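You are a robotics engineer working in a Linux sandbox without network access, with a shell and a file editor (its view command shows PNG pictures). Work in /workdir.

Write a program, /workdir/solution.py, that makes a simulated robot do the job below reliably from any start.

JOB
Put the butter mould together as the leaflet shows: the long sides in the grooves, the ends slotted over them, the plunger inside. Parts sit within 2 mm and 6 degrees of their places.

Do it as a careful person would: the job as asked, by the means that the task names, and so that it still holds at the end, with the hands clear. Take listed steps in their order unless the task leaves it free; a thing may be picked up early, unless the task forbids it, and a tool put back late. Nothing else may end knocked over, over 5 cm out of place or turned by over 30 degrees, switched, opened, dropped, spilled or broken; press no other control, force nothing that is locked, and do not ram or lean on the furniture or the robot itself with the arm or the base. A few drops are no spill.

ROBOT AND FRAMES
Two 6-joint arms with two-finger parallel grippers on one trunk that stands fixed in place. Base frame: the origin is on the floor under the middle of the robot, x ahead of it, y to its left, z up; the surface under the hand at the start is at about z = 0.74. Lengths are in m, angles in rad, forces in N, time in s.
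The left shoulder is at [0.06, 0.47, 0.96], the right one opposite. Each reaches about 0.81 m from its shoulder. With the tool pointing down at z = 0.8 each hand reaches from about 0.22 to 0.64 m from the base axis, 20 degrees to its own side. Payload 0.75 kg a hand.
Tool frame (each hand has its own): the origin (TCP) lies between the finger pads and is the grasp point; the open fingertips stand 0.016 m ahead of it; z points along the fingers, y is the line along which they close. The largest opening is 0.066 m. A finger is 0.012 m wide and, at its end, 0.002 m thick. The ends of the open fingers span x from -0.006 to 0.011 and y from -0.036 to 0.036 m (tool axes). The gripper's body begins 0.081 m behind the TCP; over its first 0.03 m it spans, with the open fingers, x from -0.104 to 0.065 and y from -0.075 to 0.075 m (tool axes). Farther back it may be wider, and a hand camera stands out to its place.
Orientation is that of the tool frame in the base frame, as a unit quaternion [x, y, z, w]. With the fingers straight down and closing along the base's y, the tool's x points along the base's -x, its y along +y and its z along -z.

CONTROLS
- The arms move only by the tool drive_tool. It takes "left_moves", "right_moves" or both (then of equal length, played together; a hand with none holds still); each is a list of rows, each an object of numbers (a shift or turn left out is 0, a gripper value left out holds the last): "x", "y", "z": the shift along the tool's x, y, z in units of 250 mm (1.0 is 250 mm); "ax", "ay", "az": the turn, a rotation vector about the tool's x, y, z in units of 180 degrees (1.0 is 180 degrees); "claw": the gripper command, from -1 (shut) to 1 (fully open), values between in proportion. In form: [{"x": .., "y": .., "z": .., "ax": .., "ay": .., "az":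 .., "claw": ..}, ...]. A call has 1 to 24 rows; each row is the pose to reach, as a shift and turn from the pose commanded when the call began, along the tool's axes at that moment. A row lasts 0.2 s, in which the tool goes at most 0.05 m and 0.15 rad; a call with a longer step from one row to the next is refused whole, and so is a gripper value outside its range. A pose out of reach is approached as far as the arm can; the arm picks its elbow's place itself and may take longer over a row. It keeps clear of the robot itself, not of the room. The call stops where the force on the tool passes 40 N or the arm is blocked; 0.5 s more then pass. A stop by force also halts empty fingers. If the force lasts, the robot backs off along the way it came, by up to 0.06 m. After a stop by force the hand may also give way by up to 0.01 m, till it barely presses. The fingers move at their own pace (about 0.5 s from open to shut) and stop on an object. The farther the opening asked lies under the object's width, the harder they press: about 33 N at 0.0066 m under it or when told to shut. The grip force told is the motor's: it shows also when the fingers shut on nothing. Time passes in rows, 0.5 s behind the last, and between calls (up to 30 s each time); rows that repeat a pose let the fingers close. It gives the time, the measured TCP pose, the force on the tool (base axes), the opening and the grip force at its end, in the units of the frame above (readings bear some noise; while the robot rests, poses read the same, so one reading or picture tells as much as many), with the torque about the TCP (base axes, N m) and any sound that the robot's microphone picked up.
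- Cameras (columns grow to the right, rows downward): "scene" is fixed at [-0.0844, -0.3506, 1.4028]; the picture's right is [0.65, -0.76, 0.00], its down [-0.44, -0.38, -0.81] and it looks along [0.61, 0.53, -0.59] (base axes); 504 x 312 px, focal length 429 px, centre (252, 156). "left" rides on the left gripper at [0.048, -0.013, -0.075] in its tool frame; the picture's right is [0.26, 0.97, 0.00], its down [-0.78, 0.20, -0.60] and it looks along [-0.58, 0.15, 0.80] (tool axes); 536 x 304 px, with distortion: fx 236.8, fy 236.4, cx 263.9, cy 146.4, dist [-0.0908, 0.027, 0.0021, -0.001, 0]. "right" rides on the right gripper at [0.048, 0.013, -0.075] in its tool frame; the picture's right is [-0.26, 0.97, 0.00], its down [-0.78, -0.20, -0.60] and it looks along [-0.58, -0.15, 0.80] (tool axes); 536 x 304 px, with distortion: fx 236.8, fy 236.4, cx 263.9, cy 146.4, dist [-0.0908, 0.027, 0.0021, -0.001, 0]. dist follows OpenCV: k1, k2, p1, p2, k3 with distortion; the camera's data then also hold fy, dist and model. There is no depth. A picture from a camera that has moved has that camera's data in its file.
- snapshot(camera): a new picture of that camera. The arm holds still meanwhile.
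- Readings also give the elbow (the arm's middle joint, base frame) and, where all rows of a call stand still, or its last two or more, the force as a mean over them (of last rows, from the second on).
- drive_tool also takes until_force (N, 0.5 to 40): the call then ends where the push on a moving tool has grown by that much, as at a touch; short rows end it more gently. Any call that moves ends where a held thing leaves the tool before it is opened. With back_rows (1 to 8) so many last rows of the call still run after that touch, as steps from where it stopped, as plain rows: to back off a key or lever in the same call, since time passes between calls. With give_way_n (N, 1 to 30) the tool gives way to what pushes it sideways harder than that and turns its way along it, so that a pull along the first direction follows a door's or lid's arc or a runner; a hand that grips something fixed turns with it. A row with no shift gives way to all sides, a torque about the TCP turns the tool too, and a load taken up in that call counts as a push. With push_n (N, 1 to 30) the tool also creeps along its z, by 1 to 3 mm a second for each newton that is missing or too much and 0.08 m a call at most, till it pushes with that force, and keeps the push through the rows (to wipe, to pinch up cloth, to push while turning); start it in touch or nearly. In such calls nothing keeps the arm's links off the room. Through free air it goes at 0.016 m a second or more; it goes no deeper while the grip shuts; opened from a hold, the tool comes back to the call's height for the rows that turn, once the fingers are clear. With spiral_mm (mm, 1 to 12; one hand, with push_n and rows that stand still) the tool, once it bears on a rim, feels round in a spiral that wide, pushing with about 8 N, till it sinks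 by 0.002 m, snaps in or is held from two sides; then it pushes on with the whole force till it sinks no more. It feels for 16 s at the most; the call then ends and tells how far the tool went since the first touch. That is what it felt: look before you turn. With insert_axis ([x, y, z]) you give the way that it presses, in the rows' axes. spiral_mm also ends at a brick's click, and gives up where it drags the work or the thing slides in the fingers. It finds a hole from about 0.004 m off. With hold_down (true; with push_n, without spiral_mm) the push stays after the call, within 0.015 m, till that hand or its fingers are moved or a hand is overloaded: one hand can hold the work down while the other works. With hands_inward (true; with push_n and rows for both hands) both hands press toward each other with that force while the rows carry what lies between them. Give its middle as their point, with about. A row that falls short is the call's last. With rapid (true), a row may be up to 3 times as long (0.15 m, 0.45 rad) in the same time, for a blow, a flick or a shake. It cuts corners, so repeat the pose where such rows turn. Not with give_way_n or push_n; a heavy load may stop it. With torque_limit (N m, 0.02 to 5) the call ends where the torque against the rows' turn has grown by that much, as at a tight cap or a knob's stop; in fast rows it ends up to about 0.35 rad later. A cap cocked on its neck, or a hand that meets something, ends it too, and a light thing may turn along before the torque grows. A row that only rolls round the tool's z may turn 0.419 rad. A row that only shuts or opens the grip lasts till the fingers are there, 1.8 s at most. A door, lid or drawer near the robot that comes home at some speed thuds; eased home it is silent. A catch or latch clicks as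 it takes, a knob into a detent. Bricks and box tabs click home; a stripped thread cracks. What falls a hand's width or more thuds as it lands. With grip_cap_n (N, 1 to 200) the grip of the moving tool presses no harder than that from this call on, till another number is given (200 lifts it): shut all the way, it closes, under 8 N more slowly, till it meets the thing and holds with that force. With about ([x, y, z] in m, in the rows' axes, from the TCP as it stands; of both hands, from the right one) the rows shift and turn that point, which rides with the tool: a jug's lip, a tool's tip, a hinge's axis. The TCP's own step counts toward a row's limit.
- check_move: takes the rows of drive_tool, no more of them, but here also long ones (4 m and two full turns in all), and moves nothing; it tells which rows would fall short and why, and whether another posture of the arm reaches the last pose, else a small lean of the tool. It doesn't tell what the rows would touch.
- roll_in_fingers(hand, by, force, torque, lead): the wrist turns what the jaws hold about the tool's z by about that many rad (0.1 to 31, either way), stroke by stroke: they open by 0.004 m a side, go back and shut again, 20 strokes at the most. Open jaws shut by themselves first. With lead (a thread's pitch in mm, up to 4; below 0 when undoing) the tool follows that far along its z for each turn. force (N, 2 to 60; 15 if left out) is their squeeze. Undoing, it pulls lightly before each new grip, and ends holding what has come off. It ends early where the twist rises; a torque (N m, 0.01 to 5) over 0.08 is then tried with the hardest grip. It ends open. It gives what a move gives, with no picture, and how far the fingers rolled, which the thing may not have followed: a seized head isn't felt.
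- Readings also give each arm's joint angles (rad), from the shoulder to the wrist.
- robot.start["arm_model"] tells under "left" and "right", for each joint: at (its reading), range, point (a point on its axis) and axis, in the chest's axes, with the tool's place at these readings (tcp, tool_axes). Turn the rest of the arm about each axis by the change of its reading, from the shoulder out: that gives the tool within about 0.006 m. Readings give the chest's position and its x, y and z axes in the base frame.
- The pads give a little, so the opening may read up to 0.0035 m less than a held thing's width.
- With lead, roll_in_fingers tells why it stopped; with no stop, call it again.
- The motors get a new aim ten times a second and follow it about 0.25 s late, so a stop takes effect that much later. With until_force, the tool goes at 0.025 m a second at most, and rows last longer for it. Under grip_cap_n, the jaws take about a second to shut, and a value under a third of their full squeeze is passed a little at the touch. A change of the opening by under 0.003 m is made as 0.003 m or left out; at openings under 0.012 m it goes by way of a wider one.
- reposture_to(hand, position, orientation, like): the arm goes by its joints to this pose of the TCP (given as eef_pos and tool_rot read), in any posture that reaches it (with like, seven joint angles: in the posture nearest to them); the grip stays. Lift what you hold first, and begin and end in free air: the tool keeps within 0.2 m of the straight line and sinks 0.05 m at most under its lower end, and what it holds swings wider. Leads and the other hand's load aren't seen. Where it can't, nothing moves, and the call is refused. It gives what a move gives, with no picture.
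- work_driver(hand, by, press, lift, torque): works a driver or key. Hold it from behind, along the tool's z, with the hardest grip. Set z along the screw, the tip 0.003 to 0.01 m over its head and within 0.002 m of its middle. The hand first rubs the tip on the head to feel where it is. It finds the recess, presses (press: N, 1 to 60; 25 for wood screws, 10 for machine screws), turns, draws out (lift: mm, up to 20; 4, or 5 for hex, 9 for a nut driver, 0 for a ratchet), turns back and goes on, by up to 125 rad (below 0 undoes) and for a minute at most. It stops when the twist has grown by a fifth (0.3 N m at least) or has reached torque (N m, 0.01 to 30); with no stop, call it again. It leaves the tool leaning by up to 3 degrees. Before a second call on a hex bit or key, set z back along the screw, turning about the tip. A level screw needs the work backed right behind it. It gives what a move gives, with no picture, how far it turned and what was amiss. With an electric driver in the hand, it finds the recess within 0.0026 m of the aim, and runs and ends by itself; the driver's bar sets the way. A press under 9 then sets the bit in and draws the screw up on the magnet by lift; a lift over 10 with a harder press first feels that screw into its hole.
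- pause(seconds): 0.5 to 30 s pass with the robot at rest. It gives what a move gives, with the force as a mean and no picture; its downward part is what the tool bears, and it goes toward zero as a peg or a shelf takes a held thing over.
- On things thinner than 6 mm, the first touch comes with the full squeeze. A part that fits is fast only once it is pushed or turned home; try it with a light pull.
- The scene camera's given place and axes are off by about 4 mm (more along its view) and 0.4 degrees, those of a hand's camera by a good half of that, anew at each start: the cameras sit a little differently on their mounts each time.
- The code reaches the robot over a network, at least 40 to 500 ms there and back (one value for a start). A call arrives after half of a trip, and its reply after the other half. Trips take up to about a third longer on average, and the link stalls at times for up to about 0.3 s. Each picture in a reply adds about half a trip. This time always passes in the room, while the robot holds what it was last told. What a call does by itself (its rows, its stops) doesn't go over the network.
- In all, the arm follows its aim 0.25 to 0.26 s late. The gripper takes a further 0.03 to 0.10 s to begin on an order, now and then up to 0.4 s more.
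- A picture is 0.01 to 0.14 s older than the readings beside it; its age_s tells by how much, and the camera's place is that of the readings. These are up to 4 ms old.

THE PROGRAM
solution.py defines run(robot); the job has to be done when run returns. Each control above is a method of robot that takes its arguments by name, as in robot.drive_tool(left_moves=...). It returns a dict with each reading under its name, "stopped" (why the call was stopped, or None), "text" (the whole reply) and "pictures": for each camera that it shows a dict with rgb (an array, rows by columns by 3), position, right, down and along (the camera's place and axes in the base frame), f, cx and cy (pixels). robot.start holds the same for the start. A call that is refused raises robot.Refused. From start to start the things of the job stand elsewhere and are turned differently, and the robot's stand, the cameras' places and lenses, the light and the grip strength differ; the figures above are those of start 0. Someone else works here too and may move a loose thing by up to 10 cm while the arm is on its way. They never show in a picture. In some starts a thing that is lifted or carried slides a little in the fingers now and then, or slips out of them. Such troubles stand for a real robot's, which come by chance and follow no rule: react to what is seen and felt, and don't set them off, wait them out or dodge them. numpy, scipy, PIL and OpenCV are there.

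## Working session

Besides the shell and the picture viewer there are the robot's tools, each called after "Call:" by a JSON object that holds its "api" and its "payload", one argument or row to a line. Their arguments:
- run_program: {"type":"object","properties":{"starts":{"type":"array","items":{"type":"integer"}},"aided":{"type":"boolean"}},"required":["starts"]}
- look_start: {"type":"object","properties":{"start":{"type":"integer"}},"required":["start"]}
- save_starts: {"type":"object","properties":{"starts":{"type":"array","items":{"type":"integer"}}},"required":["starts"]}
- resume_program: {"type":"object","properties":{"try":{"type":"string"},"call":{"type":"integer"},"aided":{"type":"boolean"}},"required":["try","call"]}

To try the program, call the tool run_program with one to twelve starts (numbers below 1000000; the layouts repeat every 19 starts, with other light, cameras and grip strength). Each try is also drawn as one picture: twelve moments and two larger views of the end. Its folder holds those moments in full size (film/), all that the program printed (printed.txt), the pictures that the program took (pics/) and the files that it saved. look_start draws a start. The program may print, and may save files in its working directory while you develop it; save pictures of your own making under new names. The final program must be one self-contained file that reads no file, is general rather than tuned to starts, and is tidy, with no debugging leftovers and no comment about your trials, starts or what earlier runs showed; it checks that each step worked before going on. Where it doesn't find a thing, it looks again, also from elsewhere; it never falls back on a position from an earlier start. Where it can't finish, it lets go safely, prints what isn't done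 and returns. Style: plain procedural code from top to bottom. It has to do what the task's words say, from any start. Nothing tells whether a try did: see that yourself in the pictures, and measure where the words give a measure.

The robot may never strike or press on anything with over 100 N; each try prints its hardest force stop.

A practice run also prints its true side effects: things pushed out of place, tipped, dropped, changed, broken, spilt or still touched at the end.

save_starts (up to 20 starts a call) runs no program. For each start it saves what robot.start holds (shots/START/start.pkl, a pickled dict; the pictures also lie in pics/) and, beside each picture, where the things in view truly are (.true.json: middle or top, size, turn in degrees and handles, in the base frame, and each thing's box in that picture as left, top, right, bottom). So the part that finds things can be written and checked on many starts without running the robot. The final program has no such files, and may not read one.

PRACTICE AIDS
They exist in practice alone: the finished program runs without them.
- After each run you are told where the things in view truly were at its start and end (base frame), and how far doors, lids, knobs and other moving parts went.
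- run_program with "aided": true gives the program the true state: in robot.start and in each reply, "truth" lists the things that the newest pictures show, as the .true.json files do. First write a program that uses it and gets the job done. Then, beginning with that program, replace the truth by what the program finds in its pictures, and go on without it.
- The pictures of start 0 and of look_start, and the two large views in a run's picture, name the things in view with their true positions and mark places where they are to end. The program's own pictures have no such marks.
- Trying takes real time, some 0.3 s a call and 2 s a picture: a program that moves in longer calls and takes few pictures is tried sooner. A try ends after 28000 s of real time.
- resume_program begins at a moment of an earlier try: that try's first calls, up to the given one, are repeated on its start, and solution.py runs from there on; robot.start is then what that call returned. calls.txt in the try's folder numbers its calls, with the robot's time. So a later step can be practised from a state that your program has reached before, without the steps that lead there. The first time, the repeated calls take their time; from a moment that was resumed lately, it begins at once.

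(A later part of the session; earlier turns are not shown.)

```bash
cd /workdir && ls -la . src dev runs && cat src/p1.py
```

```text
.:
total 40
drwxr-xr-x  8 agent agent 4096 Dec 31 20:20 .
drwxr-xr-x 22 root  root  4096 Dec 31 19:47 ..
drwxr-xr-x  2 agent agent 4096 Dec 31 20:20 dev
drwxr-xr-x  2 agent agent 4096 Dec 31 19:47 pics
drwxr-xr-x  7 agent agent 4096 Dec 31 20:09 runs
drwxr-xr-x 21 agent agent 4096 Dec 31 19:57 shots
-rw-r--r--  1 agent agent 3369 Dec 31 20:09 solution.py
drwxr-xr-x  2 agent agent 4096 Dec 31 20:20 src
drwxr-xr-x  3 agent agent 4096 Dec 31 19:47 start0

dev:
total 15876
drwxr-xr-x 2 agent agent     4096 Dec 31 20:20 .
drwxr-xr-x 8 agent agent     4096 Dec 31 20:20 ..
-rw-r--r-- 1 agent agent    48679 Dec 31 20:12 an1.pkl
-rw-r--r-- 1 agent agent     1316 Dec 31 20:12 an1.py
-rw-r--r-- 1 agent agent     1315 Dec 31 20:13 an2.py
-rw-r--r-- 1 agent agent     1660 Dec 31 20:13 an3.py
-rw-r--r-- 1 agent agent     1952 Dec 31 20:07 cal0.py
-rw-r--r-- 1 agent agent     1671 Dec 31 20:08 cal1.py
-rw-r--r-- 1 agent agent     1601 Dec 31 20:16 col.py
-rw-r--r-- 1 agent agent 10439688 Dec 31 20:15 fing.pkl
-rw-r--r-- 1 agent agent     1550 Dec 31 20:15 fing.py
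-rw-r--r-- 1 agent agent     3259 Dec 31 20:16 fing2.py
-rw-r--r-- 1 agent agent      632 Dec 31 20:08 g.pkl
-rw-r--r-- 1 agent agent      775 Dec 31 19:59 ov.py
-rw-r--r-- 1 agent agent  1353869 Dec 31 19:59 ov0.png
-rw-r--r-- 1 agent agent  1310033 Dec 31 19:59 ov1.png
-rw-r--r-- 1 agent agent  1242206 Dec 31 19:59 ov2.png
-rw-r--r-- 1 agent agent   267986 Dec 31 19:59 ov3.png
-rw-r--r-- 1 agent agent     2547 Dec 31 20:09 probe_lib.py
-rw-r--r-- 1 agent agent      795 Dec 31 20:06 sheet.py
-rw-r--r-- 1 agent agent     1479 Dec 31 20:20 t_scene.py
-rw-r--r-- 1 agent agent     6757 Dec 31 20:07 v0.py
-rw-r--r-- 1 agent agent      404 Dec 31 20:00 z.py
-rw-r--r-- 1 agent agent  1457783 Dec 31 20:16 z1.png
-rw-r--r-- 1 agent agent    51861 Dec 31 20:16 z2.png

runs:
total 28
drwxr-xr-x 7 agent agent 4096 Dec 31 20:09 .
drwxr-xr-x 8 agent agent 4096 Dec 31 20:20 ..
drwxr-xr-x 3 agent agent 4096 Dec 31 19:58 002_start1
drwxr-xr-x 4 agent agent 4096 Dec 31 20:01 003_start0
drwxr-xr-x 4 agent agent 4096 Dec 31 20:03 004_start0
drwxr-xr-x 4 agent agent 4096 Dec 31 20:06 005_start0
drwxr-xr-x 4 agent agent 4096 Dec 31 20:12 006_start2

src:
total 32
drwxr-xr-x 2 agent agent  4096 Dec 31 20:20 .
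drwxr-xr-x 8 agent agent  4096 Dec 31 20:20 ..
-rw-r--r-- 1 agent agent  6621 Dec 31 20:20 p1.py
-rw-r--r-- 1 agent agent 15637 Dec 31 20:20 p2.py
"""Puts the butter mould together: long sides, ends, plunger.

The parts are found by colour and then measured by fitting their edges in the hand cameras' pictures. The same
measurements calibrate the arms. The left hand does all the fitting; what it can't reach is brought to it first.
Poses are 4x4 matrices in the robot's base frame. A part's frame has its origin in the middle of its underside,
x along its length and z up.
"""
import cv2
import numpy as np
from numpy.linalg import inv, norm
from scipy.optimize import least_squares, minimize
from scipy.spatial.transform import Rotation

MM = 0.001
DEG = np.pi / 180
TABLE_Z = 0.74


# ---------------------------------------------------------------- poses

def shift(x=0.0, y=0.0, z=0.0):
    pose = np.eye(4)
    pose[:3, 3] = x, y, z
    return pose


def turn(axis, angle):
    i, j = {"x": (1, 2), "y": (2, 0), "z": (0, 1)}[axis]
    pose = np.eye(4)
    pose[i, i] = pose[j, j] = np.cos(angle)
    pose[j, i] = np.sin(angle)
    pose[i, j] = -pose[j, i]
    return pose


def from_vector(vector):
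    """The pose of a shift and a rotation vector."""
    pose = shift(*vector[:3])
    pose[:3, :3] = Rotation.from_rotvec(vector[3:]).as_matrix()
    return pose


def to_vector(pose):
    return np.r_[pose[:3, 3], Rotation.from_matrix(pose[:3, :3]).as_rotvec()]


def carry(pose, points):
    return points @ pose[:3, :3].T + pose[:3, 3]


def on_table(x, y, yaw):
    return shift(x, y, TABLE_Z) @ turn("z", yaw)


def yaw_of(pose):
    return np.arctan2(pose[1, 0], pose[0, 0])


def wrap(angle, period=2 * np.pi):
    return (angle + period / 2) % period - period / 2


def apart(a, b):
    """Distance and angle between two poses."""
    vector = to_vector(inv(a) @ b)
    return norm(vector[:3]), norm(vector[3:])


HALF_TURN = turn("z", np.pi)


# ---------------------------------------------------------------- shapes of the things

TABLE, WOOD, BLOCK, GROOVE = range(4)
THICK = 10 * MM
BASE_TOP = 22 * MM
GROOVE_Y, GROOVE_WIDTH, GROOVE_LENGTH, GROOVE_DEPTH = 33.5 * MM, 11.1 * MM, 152.5 * MM, 7 * MM
NOTCH_X = 55 * MM
LONG_LENGTH, LONG_HEIGHT = 150 * MM, 60 * MM
END_LENGTH, END_HEIGHT = 112 * MM, 52.6 * MM
PLUNGER_LENGTH, PLUNGER_WIDTH, KNOB_Z = 99 * MM, 55 * MM, 76 * MM
RACK_Y, RACK_FLOOR = 28 * MM, 8 * MM


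def box(x0, x1, y0, y1, z0, z1):
    return np.array([[x0, y0, z0], [x1, y1, z1]])


def corners(block):
    return np.array([[x, y, z] for x in block[:, 0] for y in block[:, 1] for z in block[:, 2]])


def box_edges(block):
    points = corners(block)
    return [(points[i], points[i + step]) for step in (1, 2, 4) for i in range(8) if not i & step]


def make_shape(edges, boxes, stuff):
    """A shape is points along its edges, for fitting, and boxes of some stuff, for what hides what."""
    points, tangents = [], []
    for a, b in edges:
        count = int(norm(b - a) / (2 * MM))
        points += [a + (b - a) * i / count for i in range(1, count)]
        tangents += [(b - a) / norm(b - a)] * max(count - 1, 0)
    return {"points": np.array(points), "tangents": np.array(tangents), "boxes": np.array(boxes),
            "stuff": np.array(stuff)}


def join(*parts):
    """One shape out of (shape, pose) pairs that stand square to each other."""
    return {"points": np.vstack([carry(pose, shape["points"]) for shape, pose in parts]),
            "tangents": np.vstack([shape["tangents"] @ pose[:3, :3].T for shape, pose in parts]),
            "boxes": np.vstack([np.sort(carry(pose, shape["boxes"]), axis=1) for shape, pose in parts]),
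            "stuff": np.concatenate([shape["stuff"] for shape, _ in parts])}


def board_shape(length, height, notch_x, notches_up):
    """A board on its edge, with two chamfered notches."""
    half, gap, lead, floor, neck = length / 2, 5.55 * MM, 7.2 * MM, height - 26.8 * MM, height - 3 * MM
    outline = [(-half, 0), (half, 0), (half, height)]
    for x in (notch_x, -notch_x):
        outline += [(x + lead, height), (x + gap, neck), (x + gap, floor), (x - gap, floor), (x - gap, neck),
                    (x - lead, height)]
    outline = np.array(outline + [(-half, height)])
    faces = [np.insert(outline, 1, y, axis=1) for y in (-THICK / 2, THICK / 2)]
    edges = [pair for face in faces for pair in zip(face, np.roll(face, 1, axis=0))] + list(zip(*faces))
    spans = [(-half, half, floor)]
    for side, top in ((gap, neck), (lead, height)):
        spans += [(-half, -notch_x - side, top), (side - notch_x, notch_x - side, top), (notch_x + side, half, top)]
    boxes = [box(x0, x1, -THICK / 2, THICK / 2, 0, top) for x0, x1, top in spans]
    shape = make_shape(edges, boxes, [WOOD] * len(boxes))
    return shape if notches_up else join((shape, shift(z=height) @ turn("x", np.pi)))


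def base_shape(open_grooves):
    slab = box(-95 * MM, 95 * MM, -67.5 * MM, 67.5 * MM, 0, BASE_TOP)
    grooves = [box(-GROOVE_LENGTH / 2, GROOVE_LENGTH / 2, y - GROOVE_WIDTH / 2, y + GROOVE_WIDTH / 2,
                   BASE_TOP - MM, BASE_TOP + 0.02 * MM) for y in open_grooves]
    rims = [(a, b) for groove in grooves for a, b in box_edges(groove) if min(a[2], b[2]) > BASE_TOP]
    return make_shape(box_edges(slab) + rims, [slab] + grooves, [WOOD] + [GROOVE] * len(grooves))


def plunger_shape():
    plate = box(-PLUNGER_LENGTH / 2, PLUNGER_LENGTH / 2, -PLUNGER_WIDTH / 2, PLUNGER_WIDTH / 2, 0, THICK)
    boxes = [plate]
    for radius, z0, z1 in ((9 * MM, THICK, 67 * MM), (14 * MM, 67 * MM, 85 * MM)):
        for a, b in ((0.97, 0.35), (0.73, 0.73), (0.35, 0.97)):
            boxes.append(box(-a * radius, a * radius, -b * radius, b * radius, z0, z1))
    return make_shape(box_edges(plate), boxes, [WOOD] * len(boxes))


def block_shape():
    slab = box(-45 * MM, 45 * MM, -50 * MM, 50 * MM, 0, 20 * MM)
    return make_shape(box_edges(slab), [slab], [BLOCK])


SHAPES = {"long": board_shape(LONG_LENGTH, LONG_HEIGHT, NOTCH_X, True),
          "end": board_shape(END_LENGTH, END_HEIGHT, GROOVE_Y, False),
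          "plunger": plunger_shape(),
          "block": block_shape()}

# One finger as convex hulls in the tool frame, y counted outward from its pad.
FINGER = [MM * np.array(hull) for hull in (
    [(8.3, 0.2, 16.6), (-1.9, 0.1, 15.7), (6, 2, 16), (-5.8, 2.5, 15.9), (-25.2, 6.6, -48.9), (16.4, 23, -28.5),
     (2.8, 25.8, -24.8), (11.2, 1.3, -22.6)],
    [(17.3, 3.8, -43.8), (25, 6, -45), (27, 7, -52), (-5.6, 7.3, -45.9), (14, 25, -33), (18.1, 25, -34.2),
     (26.9, 25.8, -46.6), (27.2, 26, -52.4), (-13.5, 24.8, -38.4)],
    [(27, 7, -52), (27.7, 25.6, -53.3), (10.4, 3.2, -73.8), (12.5, 29.2, -65.3), (-24.6, 6.3, -50.5),
     (-7.3, 1.5, -71.4)])]
```

```bash
cd /workdir && cat src/p2.py && cat dev/probe_lib.py
```

```text
# ---------------------------------------------------------------- pictures

def camera_pose(picture):
    pose = shift(*picture["position"])
    pose[:3, :3] = Rotation.from_matrix(np.array([picture[k] for k in ("right", "down", "along")]).T).as_matrix()
    return pose


def make_view(picture):
    """The picture without distortion, with its colours sorted into table, wood and draining block."""
    rgb = np.asarray(picture["rgb"], np.float32)
    focal, centre = picture["f"], np.array([picture["cx"], picture["cy"]]) - 0.5
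    valid = np.ones(rgb.shape[:2], np.float32)
    if "dist" in picture:
        pad = np.array([32, 16])
        old = np.array([[focal, 0, centre[0]], [0, picture["fy"], centre[1]], [0, 0, 1]])
        centre = centre + pad
        new = np.array([[focal, 0, centre[0]], [0, focal, centre[1]], [0, 0, 1]])
        size = (rgb.shape[1] + 2 * int(pad[0]), rgb.shape[0] + 2 * int(pad[1]))
        maps = cv2.initUndistortRectifyMap(old, np.array(picture["dist"], float), None, new, size, cv2.CV_32FC1)
        rgb = np.clip(cv2.remap(rgb, *maps, cv2.INTER_CUBIC, borderMode=cv2.BORDER_REPLICATE), 0, 255)
        valid = cv2.remap(valid, *maps, cv2.INTER_NEAREST)
    smooth = cv2.GaussianBlur(rgb, (0, 0), 0.8) + 4
    red, green, blue = smooth.transpose(2, 0, 1)
    greenish = (green > 1.02 * red) & (green > 1.1 * blue) & (green > 50)
    table = np.median(smooth[greenish], axis=0) if greenish.sum() > 300 else np.array([112.0, 126.0, 98.0])
    level = np.log(smooth / table).astype(np.float32)
    light, warm, yellow = level.mean(2), level[..., 0] - level[..., 1], level[..., 1] - level[..., 2]
    block = (warm > 0.38) & (warm - 0.6 * yellow > 0.42) & (light < -0.25)
    soft = np.log((cv2.GaussianBlur(rgb, (0, 0), 0.6) + 20) / (table + 16))
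    return {"focal": focal, "centre": centre, "valid": valid > 0, "light": light,
            "table": (abs(warm) < 0.11) & (yellow > -0.13) & (light > -1.0),
            "wood": (warm > 0.2) & (yellow > 0.03) & (light > -1.3) & ~block,
            "block": block,
            "linear": ((cv2.GaussianBlur(rgb, (0, 0), 0.5) / table) ** 2.2).astype(np.float32),
            "tones": np.dstack([soft.mean(2), 2.5 * (soft[..., 0] - soft[..., 1]),
                                soft[..., 1] - soft[..., 2]]).astype(np.float32)}


def project(view, points):
    return view["focal"] * points[..., :2] / np.maximum(points[..., 2:], 4 * MM) + view["centre"]


def rays_of(view, pixels):
    return np.c_[(pixels - view["centre"]) / view["focal"], np.ones(len(pixels))]


def grow(mask, pixels):
    kernel = cv2.getStructuringElement(cv2.MORPH_ELLIPSE, (2 * pixels + 1,) * 2)
    return cv2.dilate(mask.astype(np.uint8), kernel) > 0


def fill_hull(canvas, pixels, value):
    hull = cv2.convexHull(np.round(np.clip(pixels, -4000, 4000) * 8).astype(np.int32))
    cv2.fillConvexPoly(canvas, hull, int(value), shift=3)


def draw_fingers(view, tool, opening, hulls=FINGER):
    """Where the fingers are in the picture; tool is in the camera's frame."""
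    canvas = np.zeros(view["valid"].shape, np.uint8)
    for hull in hulls:
        for side in (1, -1):
            fill_hull(canvas, project(view, carry(tool, (hull + [0, opening / 2, 0]) * [1, side, 1])), 1)
    return canvas > 0


def hide_fingers(view, tool, opening):
    plain = (view["wood"] & (view["light"] > -0.9)) | (view["table"] & (view["light"] > -0.5))
    fingers = grow(draw_fingers(view, tool, opening), 4) & ~plain
    view["valid"] = view["valid"] & ~grow(cv2.morphologyEx(fingers.astype(np.uint8), cv2.MORPH_OPEN, None), 1)


def find_camera_mount(view, mount, opening):
    """The camera's true place on the hand, from where the fingertips show."""
    dark = cv2.GaussianBlur(np.clip((-0.75 - view["light"]) * 4, -1, 1), (0, 0), 0.7)
    tips = np.arange(dark.shape[0])[:, None] < 0.62 * dark.shape[0]
    near = grow(draw_fingers(view, inv(mount), opening, FINGER[:1]), 25) & tips & view["valid"]

    def misfit(offset):
        mask = draw_fingers(view, inv(mount @ shift(*offset * MM)), opening, FINGER[:2])
        rim = near & grow(~mask, 7)
        return 3 * offset @ offset + dark[rim & grow(mask, 7) & ~mask].sum() - dark[rim & mask].sum()

    first = min((np.array([x, y, 0.0]) for x in range(-6, 7) for y in range(-6, 7)), key=misfit)
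    simplex = first + np.vstack([np.zeros(3), np.eye(3)])
    best = minimize(misfit, first, method="Nelder-Mead", options={"initial_simplex": simplex, "xatol": 0.05})
    return mount @ shift(*best.x * MM)


def draw_shape(view, shape, pose):
    """The shape's stuff in each pixel; pose is in the camera's frame."""
    canvas = np.zeros(view["valid"].shape, np.uint8)
    for i in np.argsort(shape["stuff"] != BLOCK, kind="stable"):
        points = carry(pose, corners(shape["boxes"][i]))
        if points[:, 2].min() > 10 * MM:
            fill_hull(canvas, project(view, points), shape["stuff"][i])
    return canvas


def cast(rays, bodies):
    """Depth, stuff and face of what each ray of the camera meets first among the (shape, pose) bodies."""
    depth, stuff, face = np.full(len(rays), 9.0), np.full(len(rays), TABLE), np.zeros(len(rays), int)
    rows = np.arange(len(rays))
    for number, (shape, pose) in enumerate(bodies):
        way = rays @ pose[:3, :3]
        way[abs(way) < 1e-9] = 1e-9
        steps = (shape["boxes"] - inv(pose)[:3, 3])[:, :, None] / way
        enter, leave = np.minimum(steps[:, 0], steps[:, 1]), np.maximum(steps[:, 0], steps[:, 1]).min(2)
        reach = enter.max(2)
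        reach[(reach > leave) | (reach < 0)] = 9.0
        first = reach.argmin(0)
        closer = reach[first, rows] < depth
        depth[closer] = reach[first, rows][closer]
        stuff[closer] = shape["stuff"][first][closer]
        face[closer] = 1 + 3 * number + enter[first, rows].argmax(1)[closer]
    return depth, stuff, face


# ---------------------------------------------------------------- fitting a shape's edges

# How light, warmth and yellowness change across an edge from one stuff to another.
TONES = {TABLE: np.array([0, 0, 0]), WOOD: np.array([0, 1, 0.2]), BLOCK: np.array([-0.8, 1.1, 0]),
         GROOVE: np.array([-1.2, 0.7, -0.2])}


def edge_normals(view, points, tangents):
    along = project(view, points + 0.1 * MM * tangents) - project(view, points)
    length = norm(along, axis=1)
    return along[:, ::-1] * [1, -1] / (length[:, None] + 1e-12), length * 20


def visible_edges(view, shape, pose, others):
    """The edge points that show, the change of tone expected across each (0 if unknown) and their weights."""
    points = carry(pose, shape["points"])
    pixels = project(view, points)
    height, width = view["valid"].shape
    chosen = np.flatnonzero((points[:, 2] > 0.02) & (pixels > 1).all(1) & (pixels < [width - 2, height - 2]).all(1))
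    column, row = np.round(pixels[chosen]).astype(int).T
    chosen = chosen[~grow(~view["valid"], 2)[row, column]]
    bodies = [(shape, pose)] + others
    chosen = chosen[cast(rays_of(view, pixels[chosen]), bodies)[0] > points[chosen, 2] - 0.7 * MM]
    normals, spacing = edge_normals(view, points[chosen], shape["tangents"][chosen] @ pose[:3, :3].T)
    beside = [cast(rays_of(view, pixels[chosen] + step * normals), bodies) for step in (-3, -0.4, 0.4, 3)]
    stuff, face = np.array([hit[1] for hit in beside]), np.array([hit[2] for hit in beside])
    tones = np.array([TONES[k] for k in range(4)])
    change = tones[stuff[2]] - tones[stuff[1]]
    change /= norm(change, axis=1, keepdims=True) + 1e-9
    outline = stuff[1] != stuff[2]
    crowded = (stuff[0] != stuff[1]) | (stuff[2] != stuff[3])
    crowded |= ~outline & ((face[0] != face[1]) | (face[2] != face[3]))
    weights = np.minimum(spacing / 3, 1) * np.where(outline, 1, 0.5) * np.where(crowded, 0.15, 1)
    weights *= np.where((stuff[1] == WOOD) | (stuff[2] == WOOD), 1, 0.4)
    return chosen, change, weights


def match_edges(view, pixels, normals, change, reach):
    """How far along its normal each edge point finds an edge in the picture, and how clear that edge is."""
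    steps = np.arange(-reach - 3.5, reach + 3.6, 0.5)
    line = pixels[:, None] + steps[:, None] * normals[:, None]
    sideways = normals[:, None, ::-1] * [1, -1]

    def profile(image):
        spots = [(line + k * sideways).astype(np.float32) for k in (-1, 0, 1)]
        return sum(cv2.remap(image, s[..., 0], s[..., 1], cv2.INTER_LINEAR, borderMode=cv2.BORDER_REPLICATE)
                   for s in spots) / 3

    tones = profile(view["tones"])
    slope = np.roll(tones, -2, 1) - np.roll(tones, 2, 1)
    signed = (slope * change[:, None]).sum(2)
    strength = np.where(change.any(1)[:, None], signed, norm(slope, axis=2))
    strength[profile((~view["valid"]).astype(np.float32)) > 0] = 0
    peaks = (strength >= np.roll(strength, 1, 1)) & (strength > np.roll(strength, -1, 1)) & (abs(steps) <= reach)
    merit = peaks * np.clip(strength, 0, 0.35) * np.exp(-0.5 * (steps / (0.7 * reach)) ** 2)
    rows, best = np.arange(len(pixels)), np.clip(merit.argmax(1), 7, len(steps) - 8)
    # The place itself comes from linear light, in which blur doesn't shift an edge.
    window = best[:, None] + np.arange(-4, 5)
    colours = profile(view["linear"])[rows[:, None], window]
    rise = np.maximum((np.diff(colours, axis=1) * (colours[:, -1:] - colours[:, :1])).sum(2), 0) + 1e-12
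    offset = (rise * (steps[window[:, 1:]] - 0.25)).sum(1) / rise.sum(1)
    return offset, np.clip((strength[rows, best] - 0.04) / 0.1, 0, 1) * (merit.max(1) > 0)


def fit_edges(view, shape, guess, others, leeway, reaches=(10, 10, 7, 5, 4, 3, 2.5)):
    """Fits the shape's pose in the camera's frame, within about leeway (6 numbers, its own axes) of the guess."""
    pose, prior = guess, np.diag(1 / np.asarray(leeway) ** 2)
    for step, reach in enumerate(reaches):
        if step % 2 == 0:
            chosen, change, weights = visible_edges(view, shape, pose, others)
            if weights.sum() < 5:
                return {"pose": guess, "support": 0.0, "match": 0.0, "spread": inv(prior)}
        local = shape["points"][chosen]
        pixels = project(view, carry(pose, local))
        normals, _ = edge_normals(view, carry(pose, local), shape["tangents"][chosen] @ pose[:3, :3].T)
        offset, clear = match_edges(view, pixels, normals, change, reach)
        found = pixels + offset[:, None] * normals
        for _ in range(3):
            points = carry(pose, local)
            error = ((project(view, points) - found) * normals).sum(1)
            pull = np.c_[normals, -(normals * points[:, :2]).sum(1) / points[:, 2]] * view["focal"] / points[:, 2:]
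            pull = pull @ pose[:3, :3]
            jacobian = np.c_[pull, np.cross(local, pull)]
            trust = weights * clear / (1 + (error / (0.22 * reach)) ** 2)
            information = jacobian.T @ (jacobian * trust[:, None]) + prior
            gradient = jacobian.T @ (trust * error) + prior @ to_vector(inv(guess) @ pose)
            pose = pose @ from_vector(-np.linalg.solve(information, gradient))
    agrees = weights * (clear > 0.3) * (abs(error) < 1.0)
    outline = weights * np.where(change.any(1), 1, 0.3)
    return {"pose": pose, "support": agrees.sum(), "spread": inv(information),
            "match": (outline * (agrees > 0)).sum() / outline.sum()}


# ---------------------------------------------------------------- finding a shape by its colours

def colour_evidence(view, others):
    """Per stuff, how much each pixel speaks for it. What the other bodies cover tells nothing."""
    usable = view["valid"].copy()
    for shape, pose in others:
        usable &= draw_shape(view, shape, pose) == TABLE
    table, wood, block = (view[k] * usable.astype(np.float32) for k in ("table", "wood", "block"))
    pale = usable * (view["light"] > 0.1) * (1 - wood) * (1 - table)
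    dark = usable * (view["light"] < -0.6) * (1 - table)
    return {TABLE: 0.6 * table - wood - block, WOOD: wood - table - pale - 0.4 * block,
            BLOCK: block + 0.3 * (dark - block) - table - pale - 0.4 * wood, GROOVE: dark - table - pale}


def slide_shape(view, evidence, shape, pose, reach):
    """Slides the shape's outline over the picture; gives the best score (1 at most) and its shift in pixels."""
    drawn = draw_shape(view, shape, pose)
    if not drawn.any():
        return -1.0, np.zeros(2)
    border = int(np.clip(7 * MM * view["focal"] / pose[2, 3], 2, 9))
    x, y, width, height = cv2.boundingRect(drawn)
    x, y = x - border, y - border
    width, height = width + 2 * border, height + 2 * border
    drawn = np.pad(drawn, border)[y + border:y + border + height, x + border:x + border + width]
    total, pad = 0, reach + border
    for stuff, image in evidence.items():
        stencil = (grow(drawn, border) & (drawn == TABLE) if stuff == TABLE else drawn == stuff).astype(np.float32)
        if stencil.any():
            area = np.pad(image.astype(np.float32), pad)[y + border:, x + border:]
            total = total + cv2.matchTemplate(area[:height + 2 * reach, :width + 2 * reach], stencil, cv2.TM_CCORR)
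    _, best, _, place = cv2.minMaxLoc(total)
    return best / (0.6 * grow(drawn, border).sum() + 0.4 * np.count_nonzero(drawn)), np.array(place) - reach


def drop_to_height(view, camera, pixels, height):
    rays = rays_of(view, np.atleast_2d(pixels)) @ camera[:3, :3].T
    return camera[:3, 3] + rays * ((height - camera[2, 3]) / np.minimum(rays[:, 2], -0.05))[:, None]


def search_near(view, camera, evidence, shape, seed, yaws, reach):
    """The best (score, pose) of the shape, resting like seed and turned by one of the yaws, near the seed."""
    middle = (shape["boxes"][:, 0].min(0) + shape["boxes"][:, 1].max(0)) / 2
    best = (-1.0, seed)
    for yaw in yaws:
        pose = shift(*seed[:3, 3]) @ turn("z", yaw) @ shift(*-seed[:3, 3]) @ seed
        score, moved = slide_shape(view, evidence, shape, inv(camera) @ pose, reach)
        if score > best[0]:
            point = carry(pose, middle)
            pixel = project(view, carry(inv(camera), point)) + moved
            best = (score, shift(*drop_to_height(view, camera, pixel, point[2])[0] - point) @ pose)
    return best


def search_table(view, camera, shape, others, rest=np.eye(4)):
    """Likely poses of the shape anywhere on the table, the best first. rest is how it lies there."""
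    evidence = colour_evidence(view, others)
    things = (evidence[WOOD] > 0.5) | (evidence[BLOCK] > 0.5)
    things = cv2.morphologyEx(things.astype(np.uint8), cv2.MORPH_OPEN, np.ones((2, 2)))
    rows, columns = np.nonzero(things & grow(view["table"], 6))
    spots = drop_to_height(view, camera, np.c_[columns, rows], TABLE_Z + 0.02)[:, :2]
    spots = spots[(spots > [0.18, -0.6]).all(1) & (spots < [0.85, 0.9]).all(1)]
    seeds = []
    while len(spots) > 15 and len(seeds) < 24:
        sample = spots[::len(spots) // 200 + 1]
        near = norm(sample[:, None] - spots, axis=2) < 0.06
        seeds.append(spots[near[near.sum(1).argmax()]].mean(0))
        spots = spots[norm(spots - seeds[-1], axis=1) > 0.07]
    found = []
    for x, y in seeds:
        seed = on_table(x, y, 0) @ rest
        scale = view["focal"] / norm(seed[:3, 3] - camera[:3, 3])
        found.append(search_near(view, camera, evidence, shape, seed, np.arange(0, 180, 15) * DEG,
                                 int(0.06 * scale) + 2) + (scale,))
    found = sorted(found, key=lambda item: -item[0])[:4]
    found = [search_near(view, camera, evidence, shape, pose, np.arange(-12, 13, 4) * DEG, int(0.015 * scale) + 2)
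             for _, pose, scale in found]
    return sorted(found, key=lambda item: -item[0])

import numpy as np, pickle, time, os, sys
from scipy.spatial.transform import Rotation as Rot
def pose(r,h):
    T=np.eye(4); T[:3,:3]=Rot.from_quat(r[h+'_tool_rot']).as_matrix(); T[:3,3]=r[h+'_eef_pos']; return T
def rows_to(A,B,claw=None,step=0.03,turn=0.1):
    D=np.linalg.inv(A)@B; rv=Rot.from_matrix(D[:3,:3]).as_rotvec()
    n=int(min(24,max(1,np.ceil(np.linalg.norm(D[:3,3])/step),np.ceil(np.linalg.norm(rv)/turn))))
    out=[]
    for i in range(1,n+1):
        p=D[:3,3]*i/n/0.25; a=rv*i/n/np.pi
        r=dict(x=p[0],y=p[1],z=p[2],ax=a[0],ay=a[1],az=a[2])
        if claw is not None: r['claw']=claw
        out.append({k:float(v) for k,v in r.items()})
    return out
def down(p,yaw,tilt=0,roll=0):
    T=np.eye(4); T[:3,:3]=(Rot.from_euler('z',yaw,degrees=True)*Rot.from_euler('x',roll,degrees=True)*Rot.from_euler('y',180+tilt,degrees=True)).as_matrix(); T[:3,3]=p; return T
CMD={};LOG=[];LAST={}
def go(robot,h,T,claw=None,snap=True,tag='',**k):
    if h not in CMD: CMD[h]=pose(robot.start,h)
    r=robot.drive_tool(**{h+'_moves':rows_to(CMD[h],T,claw)},**k); CMD[h]=T
    s=robot.snapshot(camera=h) if snap else None
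    M=pose(r,h)
    print(tag,r['clock'],'err',np.round((M[:3,3]-T[:3,3])*1000,1),np.round(np.degrees(Rot.from_matrix(M[:3,:3]@T[:3,:3].T).as_rotvec()),2),r[h+'_wrist_force'],r[h+'_grip_width'],r['stopped'] or '')
    LOG.append(dict(h=h,cmd=T,r=r,s=s,tag=tag)); return r
def things(robot,name): return [t for t in robot.start['truth'] if name in t['name']]
def orbit(c,az,el,d,h):
    "tool pose whose camera looks at c, from azimuth az (heading), elevation el"
    T=down([0,0,0],az,-(54-el))
    cam=np.array([0.048,-0.013 if h=='left' else 0.013,-0.075]); al=np.array([-0.42,0.15 if h=='left' else -0.15,0.9]); al/=np.linalg.norm(al)
    T[:3,3]=np.array(c)-T[:3,:3]@(cam+al*d); return T
def save(robot): pickle.dump((robot.start,LOG),open('log.pkl','wb'))
SH={'left':np.array([.06,.47,.96]),'right':np.array([.06,-.47,.96])};LA,LB,LC=.30594,.3,.2
def fk(h,q):
    E=lambda s,a:Rot.from_euler(s,a).as_matrix()
    R1=E('ZY',[q[0],q[1]]);R2=R1@E('y',q[2]);R=R2@E('ZYZ',q[3:]);T=np.eye(4);T[:3,:3]=R
    T[:3,3]=SH[h]+LA*R1[:,2]+LB*R2[:,2]+LC*R[:,2];return T
def ik(h,T):
    w=T[:3,3]-LC*T[:3,2]-SH[h];d=np.linalg.norm(w);q1=np.arctan2(w[1],w[0])
    q3=np.arccos(np.clip((d*d-LA*LA-LB*LB)/(2*LA*LB),-1,1));q2=np.arctan2(np.hypot(*w[:2]),w[2])-np.arctan2(LB*np.sin(q3),LA+LB*np.cos(q3))
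    R=Rot.from_euler('ZY',[q1,q2+q3]).as_matrix().T@T[:3,:3]
    return np.r_[q1,q2,q3,Rot.from_matrix(R).as_euler('ZYZ')]
```

View /workdir/start0/pics/000_scene.png

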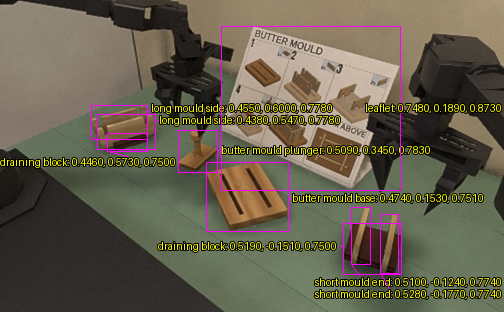

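```bash
cd /workdir && cat dev/t_scene.py dev/sheet.py dev/an3.py dev/cal1.py; cat shots/0/pics/*scene*.true.json | head -c 3000; ls runs/005_start0 runs/005_start0/pics | head -60
```

```text
import sys,json,pickle,time;sys.path.insert(0,'dev')
exec(open('src/p1.py').read()+open('src/p2.py').read())
np.set_printoptions(linewidth=200,suppress=True,precision=1)
def rack(k): return join((SHAPES['block'],np.eye(4)),*[(SHAPES[k],shift(0,s*RACK_Y,RACK_FLOOR)) for s in(1,-1)])
SH=dict(base=base_shape([GROOVE_Y,-GROOVE_Y]),long=rack('long'),short=rack('end'),plunger=SHAPES['plunger'])
for s in map(int,sys.argv[1:]):
    d=pickle.load(open(f'shots/{s}/start.pkl','rb'));p=d['pictures']['scene'];C=camera_pose(p);v=make_view(p)
    t=json.load(open(f'shots/{s}/pics/000_scene.true.json'))['things'];others=[];o=[];t0=time.time()
    for k,sh in SH.items():
        tt=[x for x in t if k in x['name']];c=np.mean([x['centre'] for x in tt],0)
        F=search_table(v,C,sh,others);f=fit_edges(v,sh,inv(C)@F[0][1],others,[.01,.01,.002,.005,.005,.1],(3,3,2.5,2,2))
        P=C@f['pose'];others.append((sh,f['pose']))
        second=[a for a,b in F if norm(b[:2,3]-F[0][1][:2,3])>.04]+[-1]
        o.append('%s %.2f/%.2f m%.2f e%3.0f %4.1f'%(k[:2],F[0][0],second[0],f['match'],norm(P[:2,3]-c[:2])*1e3,wrap(yaw_of(P)-tt[0]['yaw']*DEG,np.pi)/DEG))
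    ms=[]
    for h in('left','right'):
        T=shift(*d[h+'_eef_pos']);T[:3,:3]=Rotation.from_quat(d[h+'_tool_rot']).as_matrix();m=inv(T)@camera_pose(d['pictures'][h])
        ms.append((inv(m)@find_camera_mount(make_view(d['pictures'][h]),m,d[h+'_grip_width']))[:3,3]*1e3)
    print(s,' | '.join(o),*ms,'%.1fs'%(time.time()-t0))
import pickle,numpy as np,cv2,sys
from PIL import Image
def sheet(ims,cols=3,k=1,out='/workdir/dev/z1.png',labels=None):
    ims=[cv2.resize(i,(int(536*k),int(304*k)),interpolation=cv2.INTER_CUBIC if i.shape[1]<536*k else cv2.INTER_AREA) for i in ims]
    if labels is not None:
        for i,l in zip(ims,labels): cv2.putText(i,str(l),(4,16),0,0.55,(255,255,0),1,cv2.LINE_AA)
    while len(ims)%cols: ims.append(ims[0]*0)
    Image.fromarray(np.vstack([np.hstack(ims[i:i+cols]) for i in range(0,len(ims),cols)])).save(out)
if __name__=='__main__':
    st,L=pickle.load(open(sys.argv[1]+'/log.pkl','rb'))
    idx=[int(a) for a in sys.argv[4:]]
    idx=[i for i in idx if L[i]['s']]
    sheet([L[i]['s']['pictures'][L[i]['h']]['rgb'] for i in idx],int(sys.argv[2]),float(sys.argv[3]),labels=idx)
import sys;sys.path.insert(0,'dev')
from v0 import *
from probe_lib import *
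from scipy.optimize import least_squares
np.set_printoptions(linewidth=200,suppress=True,precision=2)
st,L=pickle.load(open('runs/005_start0/log.pkl','rb'))
g=pickle.load(open('dev/g.pkl','rb'));g.update(sp=.028,lt=.01,lh=.06)
W=dict(base=frame(rz(-119),[.474,.153,.74]),long=frame(rz(-18),[.4465,.5735,.74]),plunger=frame(rz(11),[.509,.345,.74]))
M=dict(base=base,long=longs,plunger=plunger);h='left'
mount=inv(pose(st,h))@campose(st['pictures'][h]);obs=[]
for tag in M:
    for l in [l for l in L if l['tag']==tag][:10 if tag=='base' else 8]:
        p=l['s']['pictures'][h];T,_,a,r=fit(p,acquire(p,inv(campose(p))@W[tag],M[tag](g)[1]),M[tag](g))
        obs.append((tag,ik(h,campose(p)@inv(mount)),T))
def grav(q):
    f=lambda q:(lambda T:1.0*LA*np.cos(q[1])*1.0+ .8*(T[2,3]-LC*T[2,2])+.9*(T[2,3]-.1*T[2,2]))(fk(h,q))
    return np.array([(f(q+np.eye(6)[j]*1e-5)-f(q))/1e-5 for j in range(6)])*-9.8
def res(x,mode):
    o=[]
    for tag,q,T in obs:
        i=list(M).index(tag);O=W[tag]@twist([x[18+3*i],x[19+3*i],0,0,0,x[20+3*i]])
        C=fk(h,q+x[:6]+(mode>1)*x[12:18]*grav(q)*.01)@mount@twist(x[6:12]*(mode>0))
        D=inv(O)@C@T
        o.append(np.r_[D[:3,3]*1e3,Rot.from_matrix(D[:3,:3]).as_rotvec()*57.3*4])
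    return np.r_[np.concatenate(o),x[:6]/.1,x[6:9]/.003,x[9:12]/.006,x[12:18],x[18:]/np.tile([.0005,.0005,.006],3)]
for mode in(0,1,2):
    s=least_squares(res,np.zeros(27),args=(mode,),x_scale=.01);r=s.fun[:6*len(obs)].reshape(-1,6)/[1,1,1,4,4,4]
    print(mode,'off',s.x[:6]*57.3,'mount',s.x[6:9]*1e3,s.x[9:12]*57.3,'sag',s.x[12:18],'rms',r.std(0))
print(r)
import sys;sys.path.insert(0,'dev')
import v0
from v0 import *
from scipy.optimize import least_squares
from PIL import Image
st,L=pickle.load(open('runs/005_start0/log.pkl','rb'))
_,L4=None,pickle.load(open('runs/004_start0/log.pkl','rb'))
g=pickle.load(open('dev/g.pkl','rb'))
W=frame(rz(-119),[.474,.153,.74])
ps=[s['pictures']['left'] for r,s in L4[:4]]+[L[i]['s']['pictures']['left'] for i in (0,2,5,6)]
# mean profile across groove, rectified
for p in ps:
    T=acquire(p,inv(campose(p))@W,base(g)[1]);T,_,a,b=fit(p,T,base(g));fm=fingers(p['rgb'])
    o=[]
    for s in(-1,1):
        ys=np.arange(-.012,.01201,.0001);xs=np.arange(-.07,.07,.001)
        P=np.array([[x,s*g['gy']+y,.022] for x in xs for y in ys]);q=project(p,app(T,P)).astype(np.float32).reshape(len(xs),len(ys),2)
        ok=(cv2.remap(fm,q[...,0],q[...,1],0,borderValue=1)==0).all(1)
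        if ok.sum()<10: continue
        w=[]
        for gam in(1,1.6,2.2):
            v=cv2.remap((p['rgb'][...,0].astype(np.float32)/255)**gam,q[...,0],q[...,1],cv2.INTER_CUBIC)[ok].mean(0)
            lo=v[105:135].mean();h1=v[20:40].mean();h2=v[-40:-20].mean()
            w.append(round((np.clip((h1-v[40:120])/(h1-lo),-1,2).sum()+np.clip((h2-v[120:200])/(h2-lo),-1,2).sum())*.1,2))
        print('px/mm %.2f'%np.linalg.norm(q[ok][:,130]-q[ok][:,120],axis=1).mean(),w)
def crop(i,b,k=6):
    return cv2.resize(L[i]['s']['pictures'][L[i]['h']]['rgb'][b[1]:b[1]+70,b[0]:b[0]+84],None,fx=k,fy=k,interpolation=cv2.INTER_CUBIC)
Image.fromarray(np.vstack([np.hstack([crop(24,(390,30)),crop(25,(395,45)),crop(25,(250,0))]),np.hstack([crop(37,(275,80)),crop(37,(145,70)),crop(12,(235,100))])])).save('dev/z1.png')
{"time_s": 0.0, "things": [{"name": "butter mould base", "centre": [0.474, 0.153, 0.751], "size": [0.19, 0.135, 0.022], "yaw": -119.0, "tilt": 0, "foot_top_z": [0.74, 0.762], "box": [206, 162, 288, 231]}, {"name": "long mould side", "centre": [0.455, 0.6, 0.778], "size": [0.15, 0.01, 0.06], "yaw": -18.0, "tilt": 0, "foot_top_z": [0.748, 0.808], "box": [91, 105, 147, 139]}, {"name": "short mould end", "centre": [0.51, -0.124, 0.774], "size": [0.112, 0.01, 0.053], "yaw": 18.0, "tilt": 0, "foot_top_z": [0.748, 0.801], "box": [351, 207, 370, 264]}, {"name": "long mould side", "centre": [0.438, 0.547, 0.778], "size": [0.15, 0.01, 0.06], "yaw": -18.0, "tilt": 0, "foot_top_z": [0.748, 0.808], "box": [97, 114, 155, 149]}, {"name": "short mould end", "centre": [0.528, -0.177, 0.774], "size": [0.112, 0.01, 0.053], "yaw": 18.0, "tilt": 0, "foot_top_z": [0.748, 0.801], "box": [380, 214, 398, 273]}, {"name": "butter mould plunger", "centre": [0.509, 0.345, 0.783], "size": [0.099, 0.055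, 0.087], "yaw": 11.0, "tilt": 0, "foot_top_z": [0.74, 0.827], "box": [178, 130, 217, 172]}, {"name": "draining block", "centre": [0.519, -0.151, 0.75], "size": [0.1, 0.09, 0.02], "yaw": -72.0, "tilt": 0, "foot_top_z": [0.74, 0.76], "box": [343, 223, 401, 274]}, {"name": "leaflet", "centre": [0.748, 0.189, 0.873], "size": [0.42, 0.193, 0.265], "yaw": -88.0, "tilt": 0, "foot_top_z": [0.74, 1.005], "box": [221, 26, 400, 190]}, {"name": "enamel burner cap", "centre": [0.64, -0.42, 0.744], "size": [0.06, 0.06, 0.009], "yaw": -90.0, "tilt": 0, "foot_top_z": [0.74, 0.749]}, {"name": "knurled brass nut", "centre": [0.46, -0.55, 0.746], "size": [0.026, 0.026, 0.013], "yaw": -90.0, "tilt": 0, "foot_top_z": [0.74, 0.753]}, {"name": "draining block", "centre": [0.446, 0.573, 0.75], "size": [0.1, 0.09, 0.02], "yaw": -108.0, "tilt": 0, "foot_top_z": [0.74, 0.76], "box": [107, 133, 147, 151]}]}runs/005_start0:
calls.txt
film
film.png
log.pkl
pics
printed.txt
solution.py

runs/005_start0/pics:
000_left.json
000_left.png
000_right.json
000_right.png
000_scene.json
000_scene.png
002_left.json
002_left.png
004_left.json
004_left.png
007_left.json
007_left.png
009_left.json
009_left.png
012_left.json
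012_left.png
015_left.json
015_left.png
017_left.json
017_left.png
020_left.json
020_left.png
022_left.json
022_left.png
025_left.json
025_left.png
028_left.json
028_left.png
031_left.json
031_left.png
033_left.json
033_left.png
036_left.json
036_left.png
038_left.json
038_left.png
041_left.json
041_left.png
043_left.json
043_left.png
045_left.json
045_left.png
048_left.json
048_left.png
050_left.json
050_left.png
053_left.json
053_left.png
055_left.json
055_left.png
```

```bash
cd /workdir && python -c "
import pickle
st,L=pickle.load(open('runs/005_start0/log.pkl','rb'))
print([(i,l['tag']) for i,l in enumerate(L) if l['s']])
"; python dev/sheet.py runs/005_start0 3 1 0 2 5 12 15 20 24 25 28 30 33 37
```

```text
[(0, 'base'), (1, 'base'), (2, 'base'), (3, 'base'), (4, 'base'), (5, 'base'), (6, 'base'), (7, 'base'), (8, 'base'), (9, 'base'), (11, 'plunger'), (12, 'plunger'), (13, 'plunger'), (14, 'plunger'), (15, 'plunger'), (16, 'long'), (17, 'long'), (18, 'long'), (19, 'long'), (20, 'long'), (21, 'long'), (22, 'long'), (23, 'long'), (24, 'long'), (25, 'grip'), (26, 'held'), (27, 'held'), (28, 'held'), (29, 'short'), (30, 'short'), (31, 'short'), (32, 'short'), (33, 'short'), (34, 'short'), (36, 'observe'), (37, 'observe')]
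```

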